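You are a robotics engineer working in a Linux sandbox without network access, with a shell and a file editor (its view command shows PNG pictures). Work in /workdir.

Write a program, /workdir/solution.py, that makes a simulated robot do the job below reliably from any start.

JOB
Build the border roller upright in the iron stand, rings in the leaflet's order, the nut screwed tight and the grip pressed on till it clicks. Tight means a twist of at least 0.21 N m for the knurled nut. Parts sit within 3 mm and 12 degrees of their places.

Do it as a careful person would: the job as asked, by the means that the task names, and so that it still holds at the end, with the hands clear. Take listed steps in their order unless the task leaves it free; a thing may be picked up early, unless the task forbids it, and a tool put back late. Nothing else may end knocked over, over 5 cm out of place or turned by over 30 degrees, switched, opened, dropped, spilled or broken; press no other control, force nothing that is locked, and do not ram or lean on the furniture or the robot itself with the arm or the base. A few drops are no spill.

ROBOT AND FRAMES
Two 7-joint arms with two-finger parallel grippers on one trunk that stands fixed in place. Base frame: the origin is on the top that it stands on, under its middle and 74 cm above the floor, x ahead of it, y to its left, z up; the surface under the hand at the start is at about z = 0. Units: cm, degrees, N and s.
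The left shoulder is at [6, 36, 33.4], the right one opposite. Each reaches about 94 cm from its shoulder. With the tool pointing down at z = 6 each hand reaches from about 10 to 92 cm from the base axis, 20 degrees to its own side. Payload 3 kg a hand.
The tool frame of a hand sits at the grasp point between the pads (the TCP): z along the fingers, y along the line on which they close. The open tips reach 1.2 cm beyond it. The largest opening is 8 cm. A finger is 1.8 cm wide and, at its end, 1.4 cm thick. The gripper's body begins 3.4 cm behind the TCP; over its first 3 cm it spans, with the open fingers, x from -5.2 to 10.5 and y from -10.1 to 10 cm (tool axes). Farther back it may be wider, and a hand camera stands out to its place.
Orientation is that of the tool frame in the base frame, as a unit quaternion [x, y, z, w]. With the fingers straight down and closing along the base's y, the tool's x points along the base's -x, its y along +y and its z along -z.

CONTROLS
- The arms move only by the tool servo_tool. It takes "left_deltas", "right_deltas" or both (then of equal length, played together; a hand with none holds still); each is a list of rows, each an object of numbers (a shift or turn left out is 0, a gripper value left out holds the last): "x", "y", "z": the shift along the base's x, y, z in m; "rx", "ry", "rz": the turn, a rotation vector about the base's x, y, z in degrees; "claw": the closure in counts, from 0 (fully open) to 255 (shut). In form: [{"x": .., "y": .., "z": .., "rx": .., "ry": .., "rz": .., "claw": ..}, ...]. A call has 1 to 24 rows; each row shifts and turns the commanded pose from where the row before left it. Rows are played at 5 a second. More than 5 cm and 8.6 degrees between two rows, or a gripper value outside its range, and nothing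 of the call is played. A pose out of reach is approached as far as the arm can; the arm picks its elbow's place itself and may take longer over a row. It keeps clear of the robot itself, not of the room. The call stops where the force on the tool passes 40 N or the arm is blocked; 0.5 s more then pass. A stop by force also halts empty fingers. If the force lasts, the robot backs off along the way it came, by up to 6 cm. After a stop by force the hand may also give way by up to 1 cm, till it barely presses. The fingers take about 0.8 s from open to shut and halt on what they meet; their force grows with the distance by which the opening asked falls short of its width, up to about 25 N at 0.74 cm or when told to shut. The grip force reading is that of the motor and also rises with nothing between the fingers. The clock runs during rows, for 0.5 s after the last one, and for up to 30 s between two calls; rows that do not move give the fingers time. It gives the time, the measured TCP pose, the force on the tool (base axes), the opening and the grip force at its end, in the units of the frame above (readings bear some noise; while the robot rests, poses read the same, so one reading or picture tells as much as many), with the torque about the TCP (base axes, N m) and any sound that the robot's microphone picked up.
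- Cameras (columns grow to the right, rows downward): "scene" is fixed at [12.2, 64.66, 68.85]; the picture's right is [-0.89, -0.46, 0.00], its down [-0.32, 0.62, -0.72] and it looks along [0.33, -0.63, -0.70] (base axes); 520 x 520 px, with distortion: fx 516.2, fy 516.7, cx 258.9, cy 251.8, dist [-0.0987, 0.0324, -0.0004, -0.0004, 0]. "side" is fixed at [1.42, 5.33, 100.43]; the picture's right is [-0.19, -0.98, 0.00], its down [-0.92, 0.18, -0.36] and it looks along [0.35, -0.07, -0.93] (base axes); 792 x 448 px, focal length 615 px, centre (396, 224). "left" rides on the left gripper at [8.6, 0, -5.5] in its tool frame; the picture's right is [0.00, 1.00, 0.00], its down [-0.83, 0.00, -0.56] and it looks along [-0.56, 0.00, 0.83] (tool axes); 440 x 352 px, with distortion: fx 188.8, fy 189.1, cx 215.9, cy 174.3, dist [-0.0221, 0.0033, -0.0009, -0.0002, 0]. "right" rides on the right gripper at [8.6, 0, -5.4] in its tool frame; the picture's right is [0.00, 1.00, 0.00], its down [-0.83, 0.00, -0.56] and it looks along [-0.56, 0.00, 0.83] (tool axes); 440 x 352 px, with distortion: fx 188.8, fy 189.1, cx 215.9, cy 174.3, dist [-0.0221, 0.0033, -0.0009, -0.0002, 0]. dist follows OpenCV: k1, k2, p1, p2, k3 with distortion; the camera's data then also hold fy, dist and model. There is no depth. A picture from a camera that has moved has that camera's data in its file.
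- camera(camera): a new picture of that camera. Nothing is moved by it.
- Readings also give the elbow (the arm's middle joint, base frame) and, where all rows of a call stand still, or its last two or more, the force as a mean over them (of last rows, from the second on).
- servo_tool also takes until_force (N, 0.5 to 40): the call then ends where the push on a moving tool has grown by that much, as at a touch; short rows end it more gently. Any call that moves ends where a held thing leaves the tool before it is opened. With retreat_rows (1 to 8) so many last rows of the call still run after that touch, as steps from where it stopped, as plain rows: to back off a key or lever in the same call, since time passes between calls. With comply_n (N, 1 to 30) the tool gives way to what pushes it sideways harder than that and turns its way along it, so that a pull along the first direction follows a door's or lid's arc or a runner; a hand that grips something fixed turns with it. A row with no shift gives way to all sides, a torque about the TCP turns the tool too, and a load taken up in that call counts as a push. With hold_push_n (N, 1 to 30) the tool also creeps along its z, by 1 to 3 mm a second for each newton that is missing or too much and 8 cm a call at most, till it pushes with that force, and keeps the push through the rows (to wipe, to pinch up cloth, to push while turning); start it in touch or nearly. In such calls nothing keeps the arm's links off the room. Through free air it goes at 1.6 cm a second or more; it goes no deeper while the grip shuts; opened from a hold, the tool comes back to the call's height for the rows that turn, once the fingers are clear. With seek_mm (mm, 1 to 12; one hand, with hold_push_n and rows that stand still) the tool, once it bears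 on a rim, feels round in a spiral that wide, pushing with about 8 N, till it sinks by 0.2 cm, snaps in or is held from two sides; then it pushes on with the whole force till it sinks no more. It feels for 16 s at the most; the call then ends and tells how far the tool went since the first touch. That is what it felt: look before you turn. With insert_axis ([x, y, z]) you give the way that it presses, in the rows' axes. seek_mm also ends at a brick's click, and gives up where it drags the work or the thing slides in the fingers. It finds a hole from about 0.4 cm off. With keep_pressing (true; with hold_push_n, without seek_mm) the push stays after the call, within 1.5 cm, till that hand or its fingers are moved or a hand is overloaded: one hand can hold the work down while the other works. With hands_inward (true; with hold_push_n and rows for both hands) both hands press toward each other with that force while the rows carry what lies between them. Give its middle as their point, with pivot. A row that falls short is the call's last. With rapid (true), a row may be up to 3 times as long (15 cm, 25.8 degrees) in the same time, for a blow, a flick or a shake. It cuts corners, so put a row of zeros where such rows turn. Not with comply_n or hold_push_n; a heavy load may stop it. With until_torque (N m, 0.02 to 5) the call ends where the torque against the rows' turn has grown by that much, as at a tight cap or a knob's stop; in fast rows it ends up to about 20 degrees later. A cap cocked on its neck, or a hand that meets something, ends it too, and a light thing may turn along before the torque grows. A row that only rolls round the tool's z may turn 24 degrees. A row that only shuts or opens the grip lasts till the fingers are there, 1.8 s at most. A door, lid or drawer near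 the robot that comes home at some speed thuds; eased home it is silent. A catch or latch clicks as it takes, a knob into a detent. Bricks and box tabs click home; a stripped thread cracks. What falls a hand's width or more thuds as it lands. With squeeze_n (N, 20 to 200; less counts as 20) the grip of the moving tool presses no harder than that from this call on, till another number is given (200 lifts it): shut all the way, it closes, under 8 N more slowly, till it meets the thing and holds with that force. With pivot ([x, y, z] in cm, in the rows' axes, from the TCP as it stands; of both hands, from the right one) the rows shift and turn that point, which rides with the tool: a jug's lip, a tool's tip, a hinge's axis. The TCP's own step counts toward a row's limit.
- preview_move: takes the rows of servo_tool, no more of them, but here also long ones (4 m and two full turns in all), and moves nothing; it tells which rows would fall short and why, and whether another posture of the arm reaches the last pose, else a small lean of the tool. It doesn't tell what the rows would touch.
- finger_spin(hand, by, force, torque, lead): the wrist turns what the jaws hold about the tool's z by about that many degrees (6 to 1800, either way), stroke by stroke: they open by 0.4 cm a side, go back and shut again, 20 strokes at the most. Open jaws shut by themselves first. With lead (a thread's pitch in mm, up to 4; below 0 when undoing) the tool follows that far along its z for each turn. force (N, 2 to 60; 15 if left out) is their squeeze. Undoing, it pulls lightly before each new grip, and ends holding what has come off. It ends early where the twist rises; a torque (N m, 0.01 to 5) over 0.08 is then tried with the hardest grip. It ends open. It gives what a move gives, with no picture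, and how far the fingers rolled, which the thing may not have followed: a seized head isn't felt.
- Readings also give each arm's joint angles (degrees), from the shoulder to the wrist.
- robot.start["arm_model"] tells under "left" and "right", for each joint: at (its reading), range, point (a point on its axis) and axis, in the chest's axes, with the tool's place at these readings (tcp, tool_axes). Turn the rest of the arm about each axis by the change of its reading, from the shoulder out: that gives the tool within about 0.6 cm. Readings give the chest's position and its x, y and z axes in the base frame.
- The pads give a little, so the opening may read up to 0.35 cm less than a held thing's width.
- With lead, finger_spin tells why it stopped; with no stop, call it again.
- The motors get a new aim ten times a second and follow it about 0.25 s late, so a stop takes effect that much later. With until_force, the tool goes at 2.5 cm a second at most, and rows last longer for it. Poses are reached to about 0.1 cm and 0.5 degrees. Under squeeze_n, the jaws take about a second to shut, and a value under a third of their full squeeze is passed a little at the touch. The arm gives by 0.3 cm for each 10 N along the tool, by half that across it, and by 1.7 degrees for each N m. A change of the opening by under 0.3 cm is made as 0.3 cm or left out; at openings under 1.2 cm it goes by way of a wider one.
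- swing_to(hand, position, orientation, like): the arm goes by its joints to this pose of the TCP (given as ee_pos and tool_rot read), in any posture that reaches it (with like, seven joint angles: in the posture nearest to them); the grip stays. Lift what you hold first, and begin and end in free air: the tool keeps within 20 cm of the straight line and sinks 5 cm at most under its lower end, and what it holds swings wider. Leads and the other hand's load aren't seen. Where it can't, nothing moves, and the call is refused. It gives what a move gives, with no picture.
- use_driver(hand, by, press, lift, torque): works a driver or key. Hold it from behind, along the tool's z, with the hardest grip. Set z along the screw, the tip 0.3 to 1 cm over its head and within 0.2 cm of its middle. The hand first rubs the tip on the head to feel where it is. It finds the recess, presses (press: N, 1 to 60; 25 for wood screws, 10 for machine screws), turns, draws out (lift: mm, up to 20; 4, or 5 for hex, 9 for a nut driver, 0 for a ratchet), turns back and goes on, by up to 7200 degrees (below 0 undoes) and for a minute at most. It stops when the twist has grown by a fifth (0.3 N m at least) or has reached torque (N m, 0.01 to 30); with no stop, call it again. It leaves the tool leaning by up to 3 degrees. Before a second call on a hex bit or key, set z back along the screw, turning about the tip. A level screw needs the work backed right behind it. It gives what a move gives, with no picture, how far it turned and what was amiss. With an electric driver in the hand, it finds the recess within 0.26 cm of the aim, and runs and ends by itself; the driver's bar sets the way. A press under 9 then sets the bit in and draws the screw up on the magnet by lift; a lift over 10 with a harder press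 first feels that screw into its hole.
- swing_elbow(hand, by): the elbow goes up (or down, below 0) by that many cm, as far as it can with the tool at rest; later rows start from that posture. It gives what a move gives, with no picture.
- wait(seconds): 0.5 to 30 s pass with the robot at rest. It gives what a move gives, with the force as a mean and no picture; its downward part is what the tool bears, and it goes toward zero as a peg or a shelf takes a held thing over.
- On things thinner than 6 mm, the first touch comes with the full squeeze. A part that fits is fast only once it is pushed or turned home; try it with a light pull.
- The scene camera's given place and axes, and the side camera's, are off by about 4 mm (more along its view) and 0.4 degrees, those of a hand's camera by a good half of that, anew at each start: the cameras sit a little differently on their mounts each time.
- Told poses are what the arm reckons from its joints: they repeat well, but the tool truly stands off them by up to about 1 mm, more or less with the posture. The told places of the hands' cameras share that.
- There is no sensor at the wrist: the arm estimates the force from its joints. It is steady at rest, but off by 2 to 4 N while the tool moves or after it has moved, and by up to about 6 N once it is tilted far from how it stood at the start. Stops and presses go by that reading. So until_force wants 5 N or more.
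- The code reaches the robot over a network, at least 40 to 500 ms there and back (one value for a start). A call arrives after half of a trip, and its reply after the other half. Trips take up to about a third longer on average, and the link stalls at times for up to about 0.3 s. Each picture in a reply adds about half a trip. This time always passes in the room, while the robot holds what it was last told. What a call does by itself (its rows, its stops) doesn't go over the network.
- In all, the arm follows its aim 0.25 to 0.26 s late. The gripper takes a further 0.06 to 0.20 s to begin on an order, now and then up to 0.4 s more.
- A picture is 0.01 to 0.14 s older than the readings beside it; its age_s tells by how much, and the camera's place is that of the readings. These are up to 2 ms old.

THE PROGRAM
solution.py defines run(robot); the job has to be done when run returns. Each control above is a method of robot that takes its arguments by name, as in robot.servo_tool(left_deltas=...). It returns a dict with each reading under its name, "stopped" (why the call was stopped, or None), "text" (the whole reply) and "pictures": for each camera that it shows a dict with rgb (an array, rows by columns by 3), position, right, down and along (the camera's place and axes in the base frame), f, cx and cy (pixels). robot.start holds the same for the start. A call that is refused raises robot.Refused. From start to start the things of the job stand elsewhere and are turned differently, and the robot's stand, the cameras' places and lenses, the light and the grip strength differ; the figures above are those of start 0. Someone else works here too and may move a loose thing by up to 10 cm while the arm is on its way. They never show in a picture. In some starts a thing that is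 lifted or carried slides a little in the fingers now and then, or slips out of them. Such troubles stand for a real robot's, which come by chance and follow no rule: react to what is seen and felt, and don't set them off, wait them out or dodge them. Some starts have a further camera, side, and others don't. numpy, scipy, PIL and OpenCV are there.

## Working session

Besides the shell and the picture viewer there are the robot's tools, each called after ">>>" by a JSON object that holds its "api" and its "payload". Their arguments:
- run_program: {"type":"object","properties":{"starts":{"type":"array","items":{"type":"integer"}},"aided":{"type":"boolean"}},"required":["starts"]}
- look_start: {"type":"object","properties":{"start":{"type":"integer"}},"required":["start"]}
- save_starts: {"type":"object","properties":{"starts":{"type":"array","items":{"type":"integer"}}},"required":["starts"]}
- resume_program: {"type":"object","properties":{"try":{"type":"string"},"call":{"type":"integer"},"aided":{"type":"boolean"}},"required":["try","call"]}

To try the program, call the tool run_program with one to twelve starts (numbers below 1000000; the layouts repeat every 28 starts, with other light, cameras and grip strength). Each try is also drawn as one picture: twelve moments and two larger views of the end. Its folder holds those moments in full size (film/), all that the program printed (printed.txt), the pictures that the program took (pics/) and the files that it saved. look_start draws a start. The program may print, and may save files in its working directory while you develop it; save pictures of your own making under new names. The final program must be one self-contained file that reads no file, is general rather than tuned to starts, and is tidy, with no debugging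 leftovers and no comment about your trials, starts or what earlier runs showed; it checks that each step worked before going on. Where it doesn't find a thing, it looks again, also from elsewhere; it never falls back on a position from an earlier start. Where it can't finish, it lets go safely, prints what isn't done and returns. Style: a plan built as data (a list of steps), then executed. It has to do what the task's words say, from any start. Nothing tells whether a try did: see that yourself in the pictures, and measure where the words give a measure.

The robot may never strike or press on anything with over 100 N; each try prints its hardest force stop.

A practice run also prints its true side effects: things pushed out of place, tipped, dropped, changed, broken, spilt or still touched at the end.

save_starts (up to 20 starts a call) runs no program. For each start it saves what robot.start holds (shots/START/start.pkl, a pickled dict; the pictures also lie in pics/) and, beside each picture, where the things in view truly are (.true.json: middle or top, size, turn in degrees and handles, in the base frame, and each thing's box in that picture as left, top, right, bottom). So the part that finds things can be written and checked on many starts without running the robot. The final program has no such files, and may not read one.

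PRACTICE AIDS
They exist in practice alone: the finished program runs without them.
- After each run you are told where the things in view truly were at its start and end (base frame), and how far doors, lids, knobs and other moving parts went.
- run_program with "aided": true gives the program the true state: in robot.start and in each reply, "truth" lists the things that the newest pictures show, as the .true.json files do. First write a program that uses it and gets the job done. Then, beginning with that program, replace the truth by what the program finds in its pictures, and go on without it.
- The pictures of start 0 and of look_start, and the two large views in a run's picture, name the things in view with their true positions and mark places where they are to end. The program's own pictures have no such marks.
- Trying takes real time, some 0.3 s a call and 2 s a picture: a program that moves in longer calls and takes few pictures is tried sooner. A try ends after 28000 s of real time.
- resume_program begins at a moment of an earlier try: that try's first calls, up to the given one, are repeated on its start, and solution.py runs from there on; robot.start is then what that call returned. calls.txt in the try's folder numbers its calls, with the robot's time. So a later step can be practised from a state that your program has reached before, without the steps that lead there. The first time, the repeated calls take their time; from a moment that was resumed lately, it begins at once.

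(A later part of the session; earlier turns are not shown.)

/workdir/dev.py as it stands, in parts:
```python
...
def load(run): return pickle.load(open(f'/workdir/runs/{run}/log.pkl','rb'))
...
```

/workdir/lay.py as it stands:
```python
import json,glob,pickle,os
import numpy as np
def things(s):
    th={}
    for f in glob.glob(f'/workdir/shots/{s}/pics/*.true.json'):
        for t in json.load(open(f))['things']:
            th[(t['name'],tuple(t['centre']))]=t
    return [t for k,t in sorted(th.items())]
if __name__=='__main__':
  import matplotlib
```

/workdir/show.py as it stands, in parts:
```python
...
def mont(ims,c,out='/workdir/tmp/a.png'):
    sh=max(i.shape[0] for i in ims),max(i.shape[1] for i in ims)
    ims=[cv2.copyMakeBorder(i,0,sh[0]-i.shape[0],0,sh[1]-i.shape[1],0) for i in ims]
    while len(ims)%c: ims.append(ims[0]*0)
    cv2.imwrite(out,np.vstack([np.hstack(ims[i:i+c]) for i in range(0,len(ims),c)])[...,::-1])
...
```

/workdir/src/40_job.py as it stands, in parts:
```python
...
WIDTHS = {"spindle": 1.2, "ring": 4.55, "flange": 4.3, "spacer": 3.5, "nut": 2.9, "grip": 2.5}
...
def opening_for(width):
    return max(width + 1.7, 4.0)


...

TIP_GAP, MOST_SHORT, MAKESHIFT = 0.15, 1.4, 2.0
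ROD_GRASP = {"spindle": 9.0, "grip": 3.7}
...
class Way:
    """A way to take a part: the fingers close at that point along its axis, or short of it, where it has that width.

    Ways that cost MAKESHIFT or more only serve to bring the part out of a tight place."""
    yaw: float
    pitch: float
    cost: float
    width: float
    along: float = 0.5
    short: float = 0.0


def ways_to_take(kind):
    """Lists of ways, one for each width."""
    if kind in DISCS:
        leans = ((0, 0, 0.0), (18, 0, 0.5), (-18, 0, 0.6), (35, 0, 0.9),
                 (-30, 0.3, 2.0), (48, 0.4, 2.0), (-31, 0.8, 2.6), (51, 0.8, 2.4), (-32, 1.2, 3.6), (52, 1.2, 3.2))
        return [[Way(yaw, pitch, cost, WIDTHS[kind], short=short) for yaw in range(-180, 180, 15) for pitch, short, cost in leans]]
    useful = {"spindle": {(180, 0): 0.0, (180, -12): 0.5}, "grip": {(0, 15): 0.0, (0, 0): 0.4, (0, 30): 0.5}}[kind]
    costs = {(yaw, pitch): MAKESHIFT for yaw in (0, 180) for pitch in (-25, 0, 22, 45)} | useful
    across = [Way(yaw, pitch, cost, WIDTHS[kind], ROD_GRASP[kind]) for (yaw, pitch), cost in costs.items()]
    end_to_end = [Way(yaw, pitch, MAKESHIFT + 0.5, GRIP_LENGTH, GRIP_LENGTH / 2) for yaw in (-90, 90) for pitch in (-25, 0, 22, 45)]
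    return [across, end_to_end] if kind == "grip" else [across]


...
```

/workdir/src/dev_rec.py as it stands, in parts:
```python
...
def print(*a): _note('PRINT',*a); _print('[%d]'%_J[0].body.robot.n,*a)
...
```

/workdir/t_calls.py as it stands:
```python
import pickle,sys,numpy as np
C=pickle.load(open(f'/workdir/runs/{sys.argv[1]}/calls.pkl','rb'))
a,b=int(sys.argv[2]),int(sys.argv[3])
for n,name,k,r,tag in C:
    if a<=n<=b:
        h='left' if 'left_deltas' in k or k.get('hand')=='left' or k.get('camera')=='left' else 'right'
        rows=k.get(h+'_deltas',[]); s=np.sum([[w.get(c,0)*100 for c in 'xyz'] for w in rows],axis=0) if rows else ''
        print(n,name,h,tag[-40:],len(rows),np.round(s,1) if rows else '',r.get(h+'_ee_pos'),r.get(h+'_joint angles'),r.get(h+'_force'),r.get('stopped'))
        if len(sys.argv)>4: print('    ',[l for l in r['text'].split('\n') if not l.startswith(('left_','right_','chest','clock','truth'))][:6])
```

```bash
cd /workdir && python - <<'E'
from dev import *
ims=[]
for run,c in (('027_start114',282),('027_start139',272)):
    L=load(run); ds=[d for d in L if c-10<d['call']<=c]
    for d in ds: print(run,d['call'],d['tag'],d['left_ee_pos']); ims.append(cv2.resize(d['pictures'][d['cam']]['rgb'],None,fx=1.7,fy=1.7))
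mont(ims,2)
E
cat show.py
```

```text
027_start114 273 thread/measure_top_part/side_view [27.88, -3.66, 27.52]
027_start114 276 thread/fetch/pick_up [12.45, 17.13, 7.17]
027_start114 278 thread/fetch/pick_up [10.34, 20.47, 4.01]
027_start139 266 thread/fetch/pick_up [18.23, 20.07, 7.08]
027_start139 268 thread/fetch/pick_up [15.4, 22.7, 4.08]
import pickle,sys,cv2,numpy as np
def mont(ims,c,out='/workdir/tmp/a.png'):
    sh=max(i.shape[0] for i in ims),max(i.shape[1] for i in ims)
    ims=[cv2.copyMakeBorder(i,0,sh[0]-i.shape[0],0,sh[1]-i.shape[1],0) for i in ims]
    while len(ims)%c: ims.append(ims[0]*0)
    cv2.imwrite(out,np.vstack([np.hstack(ims[i:i+c]) for i in range(0,len(ims),c)])[...,::-1])
def lab(im,t):
    im=np.ascontiguousarray(im).copy(); cv2.putText(im,str(t),(4,16),0,.55,(255,0,255),2); return im
if __name__=='__main__':
    L=pickle.load(open(sys.argv[1]+'/log.pkl','rb'))
    if len(sys.argv)<3: print([(i,d['cam'],d['tag']) for i,d in enumerate(L)]); sys.exit()
    k=float(sys.argv[3]); c=int(sys.argv[4])
    mont([lab(cv2.resize(L[i]['pictures'][L[i]['cam']]['rgb'],None,fx=k,fy=k,interpolation=cv2.INTER_CUBIC),f"{i} {L[i]['tag']}") for i in eval(sys.argv[2])],c)
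```

View /workdir/tmp/a.png

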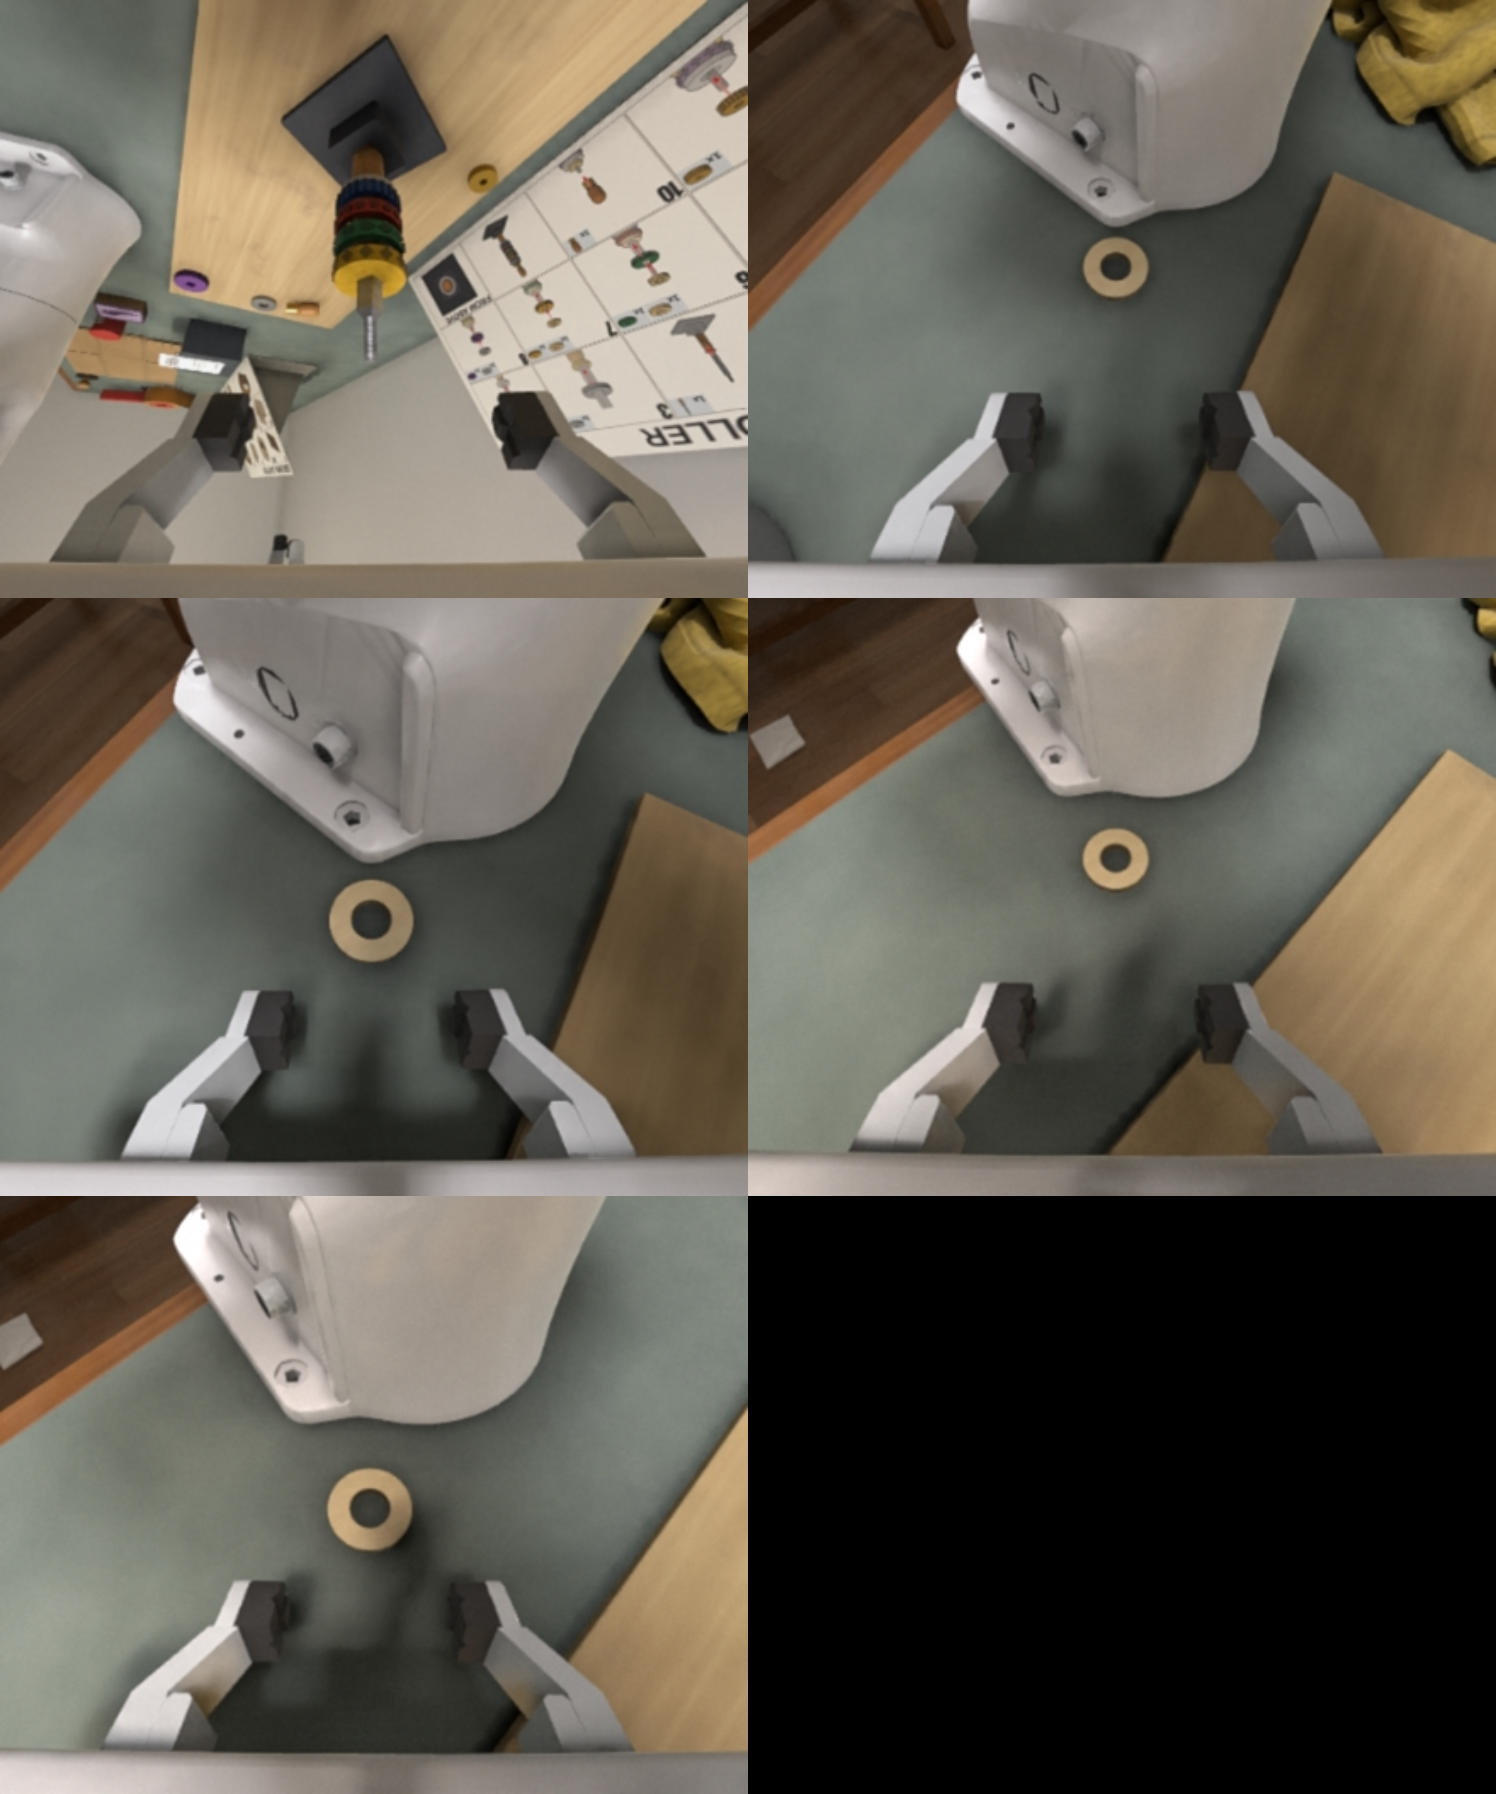

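```bash
cd /workdir && ls runs/024*; cut -c1-220 runs/024_start83/printed.txt | head -70; grep -h "MAKESHIFT" runs/02[5-7]*/notes.txt | cut -c1-120 | sort | uniq | head -50
```

```text
calls.txt
film
film.png
pics
prev.pkl
printed.txt
solution.py
start.pkl
35 touch height 1.5099999999999998 finger 1.4992012458627317 stopped in row 3 (right hand): the force on the tool changed [0.02, -0.05, 0.05] [-0.4, -0.8, 0.9]
45 touch height 1.48 finger 1.4849242404917498 stopped in row 3 (right hand): the force on the tool changed [0.27, -0.02, -0.27] [-1.5, -0.4, 0.6]
50 touch height 1.4699999999999998 finger 1.4607851304309274 stopped in row 3 (right hand): the force on the tool changed [0.12, -0.14, -0.2] [-0.6, 0.1, 1.4]
55 touch height 1.6599999999999997 finger 1.425528563481348 stopped in row 24 (right hand): the force on the tool change [-0.02, -0.34, -0.22] [-2.4, -0.4, 4.2]
60 touch height 2.25 finger 1.3794228634059948 stopped in row 23 (right hand): the force on the tool change [-0.13, -0.22, -0.15] [-1.5, 0.4, 1.4]
65 touch height 2.85 finger 1.3228189224218243 stopped in row 19 (right hand): the force on the tool change [-0.02, -0.33, -0.46] [-1.3, 0.1, 1.0]
70 touch height 3.33 finger 1.25614753069812 stopped in row 17 (right hand): the force on the tool change [-0.42, -0.39, -0.45] [-2.9, -0.2, 4.1]
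-18 touch height 1.44 finger 1.419383114491637 stopped in row 3 (right hand): the force on the tool changed [-0.08, 0.31, 0.0] [0.2, 1.1, 0.1]
-24 touch height 1.4899999999999998 finger 1.4623175279393412 stopped in row 4 (right hand): the force on the tool changed [-0.28, 0.24, -0.09] [1.1, 1.7, -0.3]
-28 touch height 1.52 finger 1.482061517938014 stopped in row 2 (right hand): the force on the tool changed [-0.23, 0.14, 0.2] [-0.8, 1.1, 2.4]
-32 touch height 1.5099999999999998 finger 1.4945850531975955 stopped in row 2 (right hand): the force on the tool changed [-0.12, 0.26, 0.04] [0.2, 1.8, 0.9]
  grasp grip [ 36.14 -42.01   1.9 ] merit -3.4 room 0.8 left (180, 20, 0) MAKESHIFT
  grasp grip [ 36.46 -41.94   1.9 ] merit -0.7 room 2.7 right (90, 22, 0.0) MAKESHIFT
  grasp grip [ 55.31 -20.78   1.3 ] merit -5.9 room -0.3 right (180, 40, 0) MAKESHIFT
  grasp red [8.83 5.88 0.61] merit -1.3 room 1.5 right (45, 48, 0.4) MAKESHIFT
  grasp spacer [ 16.9  -29.32   0.39] merit -9.1 room 0.2 right (15, 50, 0.4) MAKESHIFT
  grasp spacer [ 16.92 -29.32   0.42] merit -8.9 room 0.2 right (15, 50, 0.4) MAKESHIFT
  grasp spacer [ 16.93 -28.75   1.01] merit -1.4 room 1.0 right (30, 48, 0.4) MAKESHIFT
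  grasp spacer [ 16.93 -29.31   0.41] merit -9.3 room 0.3 right (15, 50, 0.4) MAKESHIFT
  grasp spacer [ 16.93 -29.34   0.41] merit -8.7 room 0.3 right (15, 50, 0.4) MAKESHIFT
  grasp spacer [ 17.18 -28.98   1.  ] merit -1.2 room 1.2 right (30, 50, 0.4) MAKESHIFT
  grasp spacer [ 20.83 -32.41   0.71] merit -1.4 room 1.2 right (0, 48, 0.4) MAKESHIFT
  grasp spacer [ 20.84 -32.4    0.73] merit -1.4 room 1.2 right (0, 48, 0.4) MAKESHIFT
  grasp spacer [ 20.85 -32.4    0.73] merit -1.4 room 1.2 right (0, 48, 0.4) MAKESHIFT
  grasp spacer [ 7.77 25.28  0.4 ] merit -10.8 room -1.7 left (-75, 52, 1.2) MAKESHIFT
  grasp spacer [ 7.77 25.3   0.41] merit -11.0 room -1.7 left (-75, 52, 1.2) MAKESHIFT
  grasp spacer [ 7.79 25.29  0.41] merit -10.7 room -1.6 left (-75, 52, 1.2) MAKESHIFT
  grasp spacer [ 7.83 25.29  0.41] merit -10.6 room -1.6 left (-75, 52, 1.2) MAKESHIFT
  grasp spacer [ 8.16 24.27  0.5 ] merit -5.7 room -0.2 right (-60, 50, 0.4) MAKESHIFT
  grasp spacer [ 8.18 24.3   0.51] merit -7.2 room -0.2 left (-75, 50, 0.4) MAKESHIFT
  grasp spacer [ 8.21 24.22  0.58] merit -5.5 room 0.5 left (-45, 50, 0.4) MAKESHIFT
  grasp spacer [ 8.24 24.22  0.58] merit -5.2 room -0.2 left (-75, 50, 0.4) MAKESHIFT
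  grasp spacer [ 8.25 24.24  0.6 ] merit -5.1 room -0.2 left (-75, 50, 0.4) MAKESHIFT
  grasp spacer [ 8.32 24.29  0.41] merit -2.8 room 1.0 left (-60, 52, 1.2) MAKESHIFT
  grasp spacer [10.85 27.75  0.4 ] merit -24.8 room -6.4 left (-60, 52, 1.2) MAKESHIFT
  grasp spacer [10.86 27.72  0.4 ] merit -24.5 room -6.3 left (-60, 52, 1.2) MAKESHIFT
  grasp spacer [10.86 27.73  0.4 ] merit -24.6 room -6.3 left (-60, 52, 1.2) MAKESHIFT
  grasp spacer [10.87 27.74  0.4 ] merit -24.6 room -6.3 left (-60, 52, 1.2) MAKESHIFT
  grasp spacer [12.25 25.87  0.4 ] merit -4.3 room 0.5 right (-75, 52, 0.8) MAKESHIFT
  grasp spacer [12.27 25.87  0.4 ] merit -2.3 room 1.0 left (-60, 52, 0.8) MAKESHIFT
  grasp spacer [12.27 25.88  0.4 ] merit -4.3 room 1.0 left (-60, 52, 0.8) MAKESHIFT
  grasp spacer [12.3  25.86  0.4 ] merit -2.8 room 1.0 right (-45, 52, 0.8) MAKESHIFT
  grasp spacer [12.38 25.95  0.39] merit -2.9 room 1.0 left (-45, 52, 1.2) MAKESHIFT
  grasp spacer [12.38 25.95  0.39] merit -2.9 room 1.0 left (-60, 52, 1.2) MAKESHIFT
  grasp spacer [13.78 25.57  0.41] merit -1.8 room 1.1 left (-30, 51, 0.8) MAKESHIFT
  grasp spacer [13.79 25.57  0.42] merit -1.7 room 1.1 left (-30, 51, 0.8) MAKESHIFT
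  grasp spacer [13.82 25.53  0.4 ] merit -1.2 room 1.2 left (-30, 50, 0.4) MAKESHIFT
  grasp spacer [13.82 25.53  0.4 ] merit -1.6 room 1.0 left (-90, 50, 0.4) MAKESHIFT
  grasp spacer [13.82 25.54  0.4 ] merit -2.0 room 1.2 right (-60, 50, 0.4) MAKESHIFT
  grasp spacer [13.83 25.53  0.4 ] merit -1.9 room 1.2 right (-30, 50, 0.4) MAKESHIFT
  grasp spacer [13.83 25.54  0.4 ] merit -1.3 room 1.2 left (-60, 50, 0.4) MAKESHIFT
  grasp spacer [16.48 35.04  0.4 ] merit -16.9 room -3.9 left (0, 52, 0.8) MAKESHIFT
  grasp spacer [16.49 35.02  0.4 ] merit -16.8 room -3.9 left (0, 52, 0.8) MAKESHIFT
  grasp spacer [16.51 35.    0.4 ] merit -16.5 room -3.8 left (0, 52, 0.8) MAKESHIFT
  grasp spacer [16.52 35.    0.4 ] merit -16.4 room -3.8 left (0, 52, 0.8) MAKESHIFT
  grasp spacer [16.6  25.59  0.79] merit -1.3 room 1.3 left (0, 48, 0.4) MAKESHIFT
  grasp spacer [20.24 30.55  0.4 ] merit -1.9 room 0.9 left (-15, 48, 0.4) MAKESHIFT
  grasp spacer [20.27 30.36  0.71] merit -1.4 room 1.2 left (0, 48, 0.4) MAKESHIFT
```

```bash
cd /workdir && python t_calls.py 027_start124 250 259 | cut -c1-250; sed -n 158,172p runs/027_start124/notes.txt | cut -c1-200; python t_calls.py 027_start123 411 420 | cut -c1-250; grep -n "stand True\|^STEP\|touch" runs/027_start136/notes.txt | cut -c1-170
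```

```text
250 servo_tool right d/measure_top_part/side_view/set_opening 2 [0. 0. 0.] [36.83, 2.99, 26.11] [45.2, -2.7, 6.1, 132.6, 1.9, 51.7, 33.2] [0.7, 1.4, -2.4] None
251 servo_tool right sure_top_part/side_view/travel/line/play 7 [-5.9 -5.   0.3] [30.92, -2.02, 26.44] [46.7, -24.6, 7.7, 163.8, -9.9, 16.6, 23.1] [1.6, 1.9, 0.4] None
252 camera right thread/measure_top_part/side_view 0  None None None None
253 servo_tool right thread/fetch/pick_up/set_opening 2 [0. 0. 0.] [30.93, -2.02, 26.43] [46.7, -24.5, 7.7, 163.7, -9.9, 16.6, 23.1] [1.6, 2.0, 0.5] None
254 servo_tool right thread/fetch/pick_up/travel/line/play 12 [ 16.1  -0.6 -15.5] [47.05, -2.56, 11.02] [38.1, 18.3, 1.0, 131.7, -0.8, 29.9, 24.9] [0.8, 0.5, 0.1] None
255 camera right thread/fetch/pick_up 0  None None None None
256 servo_tool right thread/fetch/pick_up/line/play 4 [-0.1  0.3 -5.1] [46.85, -2.22, 5.92] [40.3, 25.5, -0.6, 130.6, 0.5, 23.8, 24.4] [0.1, 0.2, 0.6] None
257 camera right thread/fetch/pick_up 0  None None None None
258 servo_tool right find_parts/look_over/set_opening 2 [0. 0. 0.] [46.86, -2.23, 5.92] [39.7, 25.5, -0.1, 130.4, 1.0, 24.1, 23.8] [0.0, 0.2, 0.7] None
259 servo_tool right find_parts/look_over/travel/line/play 18 [  2.2 -31.8  21.7] [49.02, -34.03, 27.74] [14.1, 4.9, -12.3, 118.8, 1.8, 90.6, 0.6] [0.6, 0.8, 0.2] None
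STEP thread spacer 3 call 252 clock 444 cpu 44 real 464
  grasp spacer [13.78 25.57  0.41] merit -1.8 room 1.1 left (-30, 51, 0.8) MAKESHIFT
  grasp spacer [47.   -2.58  1.  ] merit 1.7 room 2.5 right (15, 0, 0) 
  grasp spacer [47.   -2.58  1.  ] merit 1.7 room 2.5 right (15, 0, 0) 
  judge spacer 0.79
  loose spacer [46.91 -2.22  1.  ] tilt 0 err [0.01 0.08 0.  ] yaw -74.0 tilt 0
  judge spacer 0.77
  loose spacer [46.91 -2.22  1.  ] tilt 0 err [0.01 0.08 0.  ] yaw -74.0 tilt 0
PRINT Trying to thread spacer 3: the right arm would come too near something.
  stand True [37.01  2.86  0.6 ] -0.1 ['0.56', '0.54', '0.66', '0.73', '0.58', '0.74'] err [ 0.01 -0.14  0.  ] yaw -90.0 tilt 0
  parts 7 of 7 [('spacer', 0.85), ('nut', 0.79), ('purple', 0.84), ('spacer', 0.78), ('yellow', 0.83), ('flange', 0.76), ('grip', 0.52)] stand [37.01  2.86  0.6 ]
  grasp spacer [13.79 25.57  0.42] merit -1.7 room 1.1 left (-30, 51, 0.8) MAKESHIFT
  grasp spacer [47.02 -2.59  1.01] merit -0.3 room 1.1 left (-30, 18, 0) 
  grasp spacer [47.02 -2.59  1.01] merit -0.3 room 1.1 left (-30, 18, 0) 
  judge spacer 0.86
411 servo_tool right ss_grip_home/reach_down_axis/settle/play 1 [ 0.   0.  -0.2] [46.59, 4.16, 28.62] [-85.0, -10.2, 127.9, 117.4, 9.4, 56.2, 8.2] [1.8, -0.8, 2.3] None
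412 servo_tool right ss_grip_home/reach_down_axis/settle/play 1 [ 0.  0. -0.] [46.62, 4.15, 28.62] [-85.4, -10.7, 128.0, 116.8, 10.1, 57.2, 7.7] [2.5, -1.2, 1.6] None
413 servo_tool right ss_grip_home/reach_down_axis/settle/play 1 [-0.  0. -0.] [46.61, 4.16, 28.62] [-85.4, -10.7, 128.0, 116.8, 10.1, 57.2, 7.7] [2.5, -1.3, 1.6] None
414 servo_tool right ress_grip_home/reach_down_axis/feel/play 5 [-0.  0. -1.] [46.66, 4.38, 28.09] [-85.1, -11.5, 127.9, 117.2, 10.6, 56.1, 7.1] [1.3, -0.7, 1.7] stopped in row 5 (right hand): the force on the tool changed by as much as was asked; th
415 servo_tool right ss_grip_home/press_till_click/press_down 5 [0. 0. 0.] [46.68, 4.4, 28.04] [-85.0, -11.5, 127.8, 117.2, 10.9, 55.9, 6.9] [1.2, -1.2, 11.8] None
416 servo_tool right ss_grip_home/press_till_click/press_down 5 [0. 0. 0.] [46.7, 4.46, 28.04] [-85.0, -11.6, 127.7, 117.2, 11.0, 55.7, 6.9] [1.4, -1.4, 17.9] None
417 servo_tool right ss_grip_home/press_till_click/press_down 5 [0. 0. 0.] [46.76, 4.49, 27.96] [-85.0, -12.0, 127.7, 117.0, 11.4, 55.8, 6.6] [1.3, -1.3, 23.5] None
418 servo_tool right press_grip_home/line/play 4 [0. 0. 4.] [46.61, 4.33, 30.89] [-82.6, -8.8, 125.5, 115.4, 8.3, 59.3, 8.7] [2.3, 2.4, -1.1] None
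419 servo_tool right find_parts/look_over/set_opening 2 [0. 0. 0.] [46.61, 4.34, 30.89] [-82.6, -8.8, 125.5, 115.4, 8.3, 59.3, 8.7] [2.2, 2.4, -1.1] None
420 servo_tool right find_parts/look_over/travel/line/play 14 [  2.4 -38.3  -3.2] [48.99, -34.03, 27.67] [-109.7, -15.0, 108.1, 118.3, 11.1, 92.2, -8.8] [6.6, 0.2, -1.0] None
1:STEP clear the view call 0 clock 0 cpu 0 real 0
2:STEP find the stand, the board and the leaflet call 5 clock 13 cpu 0 real 9
3:STEP calibrate the hands' cameras call 20 clock 38 cpu 5 real 34
4:STEP read the leaflet call 39 clock 84 cpu 7 real 68
7:STEP find the parts call 41 clock 89 cpu 10 real 85
8:  stand True [38.91 -6.25  0.6 ] 15.2 ['0.69', '0.77', '0.75', '0.79', '0.67', '0.69'] err [-0.09 -0.05  0.  ] yaw -165.0 tilt 0
10:STEP make room round the stand call 41 clock 89 cpu 20 real 108
17:STEP set the spindle in the stand call 41 clock 89 cpu 21 real 109
25:  stand True [38.91 -6.25  0.6 ] 15.2 ['0.60'] err [-0.09 -0.05  0.  ] yaw -165.0 tilt 0
28:   [59] erect_spindle/feel/play []   [] stopped in row 9 (right hand): touch's lin [0.7, 1.0, -4.5]
29:STEP see that the spindle stands call 62 clock 168 cpu 23 real 195
32:STEP thread the lower flange call 66 clock 177 cpu 23 real 202
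42:  stand True [38.91 -6.25  0.6 ] 15.2 ['0.61', '0.63', '0.70'] err [0.11 0.15 0.  ] yaw -165.0 tilt 0
59:STEP thread ring 1 call 110 clock 274 cpu 30 real 292
73:STEP thread spacer 1 call 134 clock 325 cpu 32 real 344
91:STEP thread ring 2 call 160 clock 380 cpu 35 real 396
100:   [172] thread/fetch/lay_down/feel/play []   [] stopped in row 19 (right hand): touch's li [0.7, -0.4, 1.0]
114:STEP thread spacer 2 call 196 clock 458 cpu 38 real 460
131:STEP thread ring 3 call 219 clock 505 cpu 41 real 502
145:STEP thread spacer 3 call 242 clock 555 cpu 43 real 552
161:STEP thread ring 4 call 266 clock 608 cpu 45 real 607
175:STEP thread spacer 4 call 291 clock 660 cpu 47 real 659
```

```bash
cd /workdir && python t_calls.py 027_start136 48 66 | cut -c1-250; sed -n 17,32p runs/027_start136/notes.txt | cut -c1-200; python - <<'E'
import pickle,numpy as np
C=pickle.load(open('/workdir/runs/027_start136/calls.pkl','rb'))
last=None
for n,name,k,r,tag in C:
    for t in r.get('truth') or []:
        if t['name']=='iron stand' and t['centre']!=last: last=t['centre']; print(n,tag,last,t['yaw'])
E
```

```text
48 camera right erect_spindle/fetch/pick_up 0  None None None None
49 servo_tool right ndle/fetch/pick_up/reach_round/feel/play 12 [-0.  -0.  -4.1] [42.49, 19.67, 2.22] [35.1, 50.1, 23.7, 96.4, -28.8, 39.8, -16.9] [1.0, -0.1, -0.3] None
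50 servo_tool right erect_spindle/fetch/pick_up/set_opening 2 [0. 0. 0.] [42.49, 19.66, 2.22] [35.1, 50.1, 23.7, 96.4, -28.8, 39.8, -16.9] [0.7, 0.1, -0.2] None
51 servo_tool right erect_spindle/fetch/pick_up/line/play 7 [0.  0.  7.5] [42.5, 19.65, 9.72] [32.6, 41.8, 27.2, 99.0, -25.2, 45.6, -18.8] [0.6, -0.3, -3.5] None
52 servo_tool right erect_spindle/travel/line/play 11 [-14.4 -20.5   6.9] [28.08, -0.76, 16.73] [48.5, 26.6, 25.3, 116.7, -35.4, 99.8, -13.1] [0.1, -0.4, -2.7] None
53 camera right erect_spindle 0  None None None None
54 servo_tool right erect_spindle/line/play 7 [10.8 -5.5 -0.8] [38.85, -6.21, 15.88] [51.1, 42.1, 14.2, 105.8, -51.4, 119.4, -17.9] [1.6, 1.7, -2.6] None
55 camera right erect_spindle 0  None None None None
56 servo_tool right erect_spindle/settle/play 1 [-0.  -0.  -1.2] [38.8, -6.25, 14.66] [51.2, 43.6, 14.0, 105.3, -51.3, 118.8, -17.2] [0.5, 0.5, -2.7] None
57 servo_tool right erect_spindle/settle/play 1 [ 0.   0.  -0.4] [38.86, -6.23, 14.29] [51.2, 44.3, 13.8, 104.5, -51.0, 118.9, -17.0] [1.4, 1.5, -3.9] None
58 servo_tool right erect_spindle/settle/play 1 [-0.   0.  -0.1] [38.87, -6.23, 14.08] [51.2, 44.4, 13.8, 104.7, -51.2, 118.6, -16.9] [1.9, 0.7, -3.9] None
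59 servo_tool right erect_spindle/feel/play 20 [-0.   0.  -3.7] [38.84, -6.13, 12.98] [51.3, 45.8, 13.7, 103.9, -51.3, 117.9, -16.4] [0.7, 1.0, -4.5] stopped in row 9 (right hand): the force on the tool changed by as much as was asked; the commanded 
60 servo_tool right erect_spindle/press_down 3 [0. 0. 0.] [38.79, -5.99, 10.45] [52.4, 49.8, 12.7, 101.6, -51.4, 117.5, -15.8] [-5.3, 0.1, 5.7] None
61 servo_tool right erect_spindle/release/set_opening 2 [0. 0. 0.] [38.77, -6.0, 10.44] [52.4, 49.8, 12.7, 101.6, -51.3, 117.5, -15.8] [-0.1, 3.0, -2.8] None
62 servo_tool right erect_spindle/line/play 5 [-1.9  6.7 -0.1] [37.06, 0.85, 10.11] [58.1, 57.4, 13.0, 86.5, -49.8, 124.2, -18.4] [1.6, -0.4, -0.5] None
63 servo_tool right check_spindle/side_view/set_opening 2 [0. 0. 0.] [37.03, 0.86, 10.12] [58.1, 57.4, 13.0, 86.6, -49.8, 124.2, -18.4] [1.9, -1.0, -1.6] None
64 servo_tool right check_spindle/side_view/travel/line/play 24 [  4.7 -13.1  14.3] [41.89, -12.11, 24.51] [32.4, -14.6, -2.2, 150.2, 20.5, 41.1, -85.4] [0.2, -0.2, -0.9] None
65 servo_tool right check_spindle/side_view/travel/line/play 4 [-1.3 -3.2 -0.3] [40.54, -15.27, 24.28] [33.6, -19.3, -9.5, 155.7, 33.0, 41.8, -100.4] [0.9, 0.3, -0.4] None
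66 camera right check_spindle/side_view 0  None None None None
STEP set the spindle in the stand call 41 clock 89 cpu 21 real 109
  grasp spindle [42.43 17.96  2.34] merit 1.4 room 2.8 right (180, 0, 0.0) 
  judge spindle 0.72
  loose spindle [42.47 18.13  2.15] tilt 89 err [-0.03  0.13 -0.05] yaw -129.0 tilt 90
  judge spindle 0.73
  loose spindle [42.46 18.13  2.13] tilt 90 err [-0.04  0.13 -0.07] yaw -129.0 tilt 90
  fit_held score 0.81
  held [-8.99  0.03  0.03] [ 1.   -0.01  0.  ] tilt 28.3 yaw -76 err [-0.06  0.13 -0.06] yaw -75.0 tilt 28
  stand True [38.91 -6.25  0.6 ] 15.2 ['0.60'] err [-0.09 -0.05  0.  ] yaw -165.0 tilt 0
  fit_held score 0.78
  held [-8.99  0.03  0.03] [ 1.   -0.01  0.  ] tilt 0.0 yaw -76 err [ 0.01  0.17 -0.11] yaw -75.0 tilt 0
   [59] erect_spindle/feel/play []   [] stopped in row 9 (right hand): touch's lin [0.7, 1.0, -4.5]
STEP see that the spindle stands call 62 clock 168 cpu 23 real 195
  fit_tower score 0.65 tilt 0.1
  tower [38.93 -6.56  1.6 ] err [ 0.03 -0.16  0.  ] yaw -75.0 tilt 0
STEP thread the lower flange call 66 clock 177 cpu 23 real 202
1 clear_the_view/line/play [39.0, -6.2, 2.5] -165.0
60 erect_spindle/press_down [38.8, -6.4, 2.5] -165.0
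```

```bash
cd /workdir && for r in 118 124 136 137; do python - <<E
import pickle,numpy as np
C=pickle.load(open('/workdir/runs/027_start$r/calls.pkl','rb'))
for i,(n,name,k,r,tag) in enumerate(C):
    if 'left the tool' in (r.get('stopped') or ''):
        h='left' if 'left_deltas' in k else 'right'
        for n,name,k,r,tag in C[i-2:i+1]: print($r,n,tag[-40:],r.get(h+'_ee_pos'),r.get(h+'_width'),r.get(h+'_finger_force'),r.get('clock'),[l for l in r['text'].split('\n') if l.startswith('heard')])
E
done
```

```text
118 76 read/fetch/pick_up/reach_round/feel/play [43.74, -36.4, 1.92] 5.97 0.0 172.6 []
118 77 thread/fetch/pick_up/set_opening [43.74, -36.4, 1.93] 4.32 23.0 174.8 []
118 78 thread/fetch/pick_up/line/play [43.74, -36.42, 9.39] 2.4 0.1 177.2 []
118 126 thread/fetch/pick_up/set_opening [39.03, -15.66, 1.9] 4.56 22.5 270.8 []
118 127 thread/fetch/pick_up/line/play [39.02, -15.62, 9.36] 4.56 21.9 273.1 []
118 128 thread/put_on_stud/travel/line/play [38.91, -9.41, 22.44] 0.0 17.6 275.0 ['heard: thud']
118 174 read/fetch/pick_up/reach_round/feel/play [46.77, -20.82, 2.02] 5.27 0.1 368.1 []
118 175 thread/fetch/pick_up/set_opening [46.77, -20.83, 2.04] 3.46 23.3 369.9 []
118 176 thread/fetch/pick_up/line/play [46.76, -20.8, 7.53] 0.0 18.5 371.5 []
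124 95 read/fetch/pick_up/reach_round/feel/play [38.33, 21.84, 2.03] 5.97 0.1 182.4 []
124 96 thread/fetch/pick_up/set_opening [38.31, 21.8, 2.01] 4.26 43.3 184.2 []
124 97 thread/fetch/pick_up/line/play [38.21, 21.68, 9.5] 0.46 0.0 185.7 []
136 74 read/fetch/pick_up/reach_round/feel/play [32.32, 15.32, 1.92] 6.01 0.0 197.1 []
136 75 thread/fetch/pick_up/set_opening [32.31, 15.32, 1.92] 4.28 35.9 199.5 []
136 76 thread/fetch/pick_up/line/play [32.36, 15.36, 7.69] 0.0 0.0 201.2 []
137 194 read/fetch/pick_up/reach_round/feel/play [15.04, -13.66, 1.3] 6.28 0.0 343.8 []
137 195 thread/fetch/pick_up/set_opening [15.04, -13.61, 1.32] 4.47 29.7 345.9 []
137 196 thread/fetch/pick_up/line/play [15.1, -13.69, 7.56] 1.7 0.0 347.2 []
```

```bash
cd /workdir && cp -r src src_027 && python - <<'E'
import re
p='src/40_job.py'; s=open(p).read()
def rep(a,b,n=1):
    global s
    assert s.count(a)==n,(s.count(a),a)
    s=s.replace(a,b)
rep("TIP_GAP, MOST_SHORT, MAKESHIFT = 0.15, 1.4, 2.0","TIP_GAP, MAKESHIFT, DRAG = 0.15, 2.0, 3.0")
rep('''    Ways that cost MAKESHIFT or more only serve to bring the part out of a tight place."""
    yaw: float
    pitch: float
    cost: float
    width: float
    along: float = 0.5
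    short: float = 0.0
''','''    Ways that cost MAKESHIFT or more only serve to bring the part out of a tight place.
    With a width of 0 the shut fingers press on a disc's top and drag it back."""
    yaw: float
    pitch: float
    cost: float
    width: float
    along: float = 0.5
    short: float = 0.0

    @property
    def opening(self):
        return opening_for(self.width) if self.width else 0.0
''')
rep('''        leans = ((0, 0, 0.0), (18, 0, 0.5), (-18, 0, 0.6), (35, 0, 0.9),
                 (-30, 0.3, 2.0), (48, 0.4, 2.0), (-31, 0.8, 2.6), (51, 0.8, 2.4), (-32, 1.2, 3.6), (52, 1.2, 3.2))
        return [[Way(yaw, pitch, cost, WIDTHS[kind], short=short) for yaw in range(-180, 180, 15) for pitch, short, cost in leans]]
''','''        pinches = ((0, 0, 0.0), (18, 0, 0.5), (-18, 0, 0.6), (35, 0, 0.9), (-30, 0.3, 2.0), (48, 0.4, 2.0), (51, 0.4, 2.2))
        drags = ((-33, 0.4, 3.4), (50, 0.6, 3.0), (55, 0.6, 3.2), (51, 1.3, 3.6), (56, 1.3, 3.8))
        return [[Way(yaw, pitch, cost, width, short=short) for yaw in range(-180, 180, 15) for pitch, short, cost in leans]
                for width, leans in ((WIDTHS[kind], pinches), (0.0, drags))]
''')
open(p,'w').write(s)
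E
sed -n '/^def grasp_pose/,/^def best_grasp/p' src/40_job.py; cat t_plan.py; cat t_mc.py
```

```text
def grasp_pose(job, part, way):
    """The tool pose that takes the part, and how far it had to be raised to keep the fingertips off the ground."""
    if part.kind in DISCS:
        reach = FINGER_REACH * np.cos(np.radians(way.pitch)) + FINGER_HALF * abs(np.sin(np.radians(way.pitch)))
        up = part.pose.axis if abs(way.pitch) < 20 else Z
        pose = Pose(part.pose.pos + (reach + TIP_GAP) * up, align(Z, up) @ tool_rotation(way.yaw, way.pitch))
        pose = pose.shifted(-way.short * unit(pose.axis * [1, 1, 0]))
    else:
        pose = Pose(part.pose.apply(way.along * Z) + TIP_GAP * Z, tool_rotation(heading(part.pose.axis) + way.yaw, way.pitch))
    across = np.outer([-1, 1], [way.width / 2, opening_for(way.width) / 2 + 1.4]).ravel()
    tips = pose.apply(grid([-FINGER_HALF, FINGER_HALF], across, [FINGER_REACH]))
    lift = max(0.0, (job.ground(tips, 0.2) + TIP_GAP - tips[:, 2]).max())
    return pose.shifted(lift * Z), lift


@dataclass(frozen=True)
class Grasp:
    merit: float
    room: float
    makeshift: bool
    hand: str
    way: Way


def rated_grasps(job, part, things, hand, ways, extra_cost):
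    """The ways with that hand, each with its merit. Those like one that has just failed count less."""
    poses, lifts = zip(*(grasp_pose(job, part, way) for way in ways))
    rooms = job.body.rate(hand, [[pose.backed(9), pose] for pose in poses], opening_for(ways[0].width), things=things)
    far = np.linalg.norm(part.middle - job.body.arms[hand].shoulder)
    for way, pose, lift, room in zip(ways, poses, lifts, rooms):
        awkward = abs(wrap(heading(pose.rot[:, 1]) - 90 + 30 * SIDE[hand])) / 300 + far / 80
        unsure = 8 * (lift + abs(part.pose.axis @ pose.rot[:, 1])) if part.kind in DISCS else 0
        failures = sum(used == hand and np.linalg.norm(tried.pos - pose.pos) < 0.5 and np.linalg.norm(tried.rot - pose.rot) < 0.6
                       for used, tried in job.failed_grasps)
        merit = min(room, 2.5) + 2 * min(room - 1, 0) - way.cost - extra_cost - awkward - unsure - 2 * failures
        yield Grasp(merit, room, way.cost + extra_cost >= MAKESHIFT, hand, way)


def best_grasp(job, part, things, hands=HANDS):
from dev import *
from lay import things
import pickle
NAME={'bar ring':'blue','dot ring':'red','leaf ring':'green','diamond ring':'yellow','cross ring':'purple'}
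def truthjob(s):
    r=type('R',(),{})(); r.start=pickle.load(open(f'shots/{s}/start.pkl','rb')); j=Job(r); T=things(s); b=j.body
    def one(n): return [t for t in T if t['name']==n][0]
    bd=one('roller spindle'); j.board=upright([bd['centre'][0]-10.5,bd['centre'][1]-25,.6],0); b.room.board=j.board.pos[:2]; b.room.ground=j.ground
    lf=one('border roller leaflet'); b.room.leaflet=Pose(np.array(lf['centre'])+[-2.2,0,.4],turn(Z*lf['yaw'])@turn(X*60))
    j.set_stand(standpose(one('iron stand')))
    for t in T:
        k=kind(t['name'])
        if k and k!='stand': j.loose.append(Part(k,NAME.get(t['name'],k),truepose(t) if k!='spindle' else resting('spindle',t['centre'],-90),1))
    for h in HANDS:
        p=b.park_pose(h); b.state.update({h+'_ee_pos':p.pos,h+'_tool_rot':Rotation.from_matrix(p.rot).as_quat(),h+'_joint angles':b.parked_joints(h)})
    return j
if __name__=='__main__':
  for s in eval(sys.argv[1]):
    j=truthjob(s); b=j.body; t0=time.time()
    around={"things":[t for t in j.obstacles() if t[3]<BOSS_TOP],"load":np.zeros((0,4))}
    rooms={h:round(float(b.rate(h,socket_ways(j,Pose(-9*X,turn(90*Y))),4.,**around).max()),1) for h in HANDS}
    sp=[p for p in j.loose if p.kind=='spindle'][0]
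    print(s,len(j.loose),j.stand.pose.pos[:2],'socket',rooms,'pick',{h:round(float(best_grasp(j,sp,j.obstacles(sp),[h]).merit),1) for h in HANDS})
    j.loose.remove(sp); tower=j.tower_cylinders([("flange",NUT_SEAT-.8)])
    for p in j.loose:
        g=best_grasp(j,p,j.obstacles(p)+tower)
        if g.merit<-.3 or g.makeshift:
            n=best_grasp(j,p,j.obstacles(p)); f=lambda g:'%.1f room %.1f %s %s'%(g.merit,g.room,g.hand,(g.way.yaw,g.way.pitch,g.way.short)); print('    ',p.name,p.middle,'later',f(g),'| now '+f(n) if n!=g else '')
from t_plan import *
rng=np.random.default_rng(int(sys.argv[1])); bad=[]; n=0; mk=0
for it in range(int(sys.argv[2])):
    s=rng.integers(28); j=truthjob(s); b=j.body; sp=[p for p in j.loose if p.kind=='spindle'][0]; j.loose.remove(sp)
    p=j.loose[rng.integers(len(j.loose))] if len(sys.argv)<4 else [p for p in j.loose if p.kind==sys.argv[3]][0]; o=p.middle
    for _ in range(50):
        m=o+turn(Z*rng.uniform(0,360))@X*rng.uniform(5,10); r=p.balls()[0,3] if p.kind!='grip' else 3
        q=np.array([[m[0],m[1],1.]])
        if min(Room.distance_to(b.room.columns+b.room.frame+j.obstacles(p),q)[0]-r-.5, b.room.distance(q,[])[0]-r)>0 and m[0]>2: break
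    else: continue
    if p.kind in DISCS:
        p.pose=upright([m[0],m[1],0]); p.pose=j.rest_poses(p)[0]
    else: p.pose=resting('grip',m,heading(p.pose.axis),float(j.ground(m)))
    j.loose=[u for u in j.loose if u is p or rng.random()<.5]
    g=best_grasp(j,p,j.obstacles(p)+j.full_tower()); n+=1; mk+=g.makeshift
    ok=g.room>-.5 and b.route(g.hand,grasp_pose(j,p,g.way)[0].backed(9),240) is not None
    if not ok or g.room<0.2: print(s,p.name,o[:2],'->',m[:2],'room %.1f'%g.room,g.hand,(g.way.yaw,g.way.pitch,g.way.short),'OK' if ok else 'BAD','| stand %.1f column %.1f post %.1f leaflet %.1f'%(np.linalg.norm((m-j.stand.pose.pos)[:2]),np.hypot(m[0]-6,abs(m[1])-36),np.hypot(*m[:2]),b.room.leaflet.pos[0]-7.4-m[0]),flush=True)
    bad.append(not ok)
print(n,'makeshift',mk,'bad',sum(bad))
```

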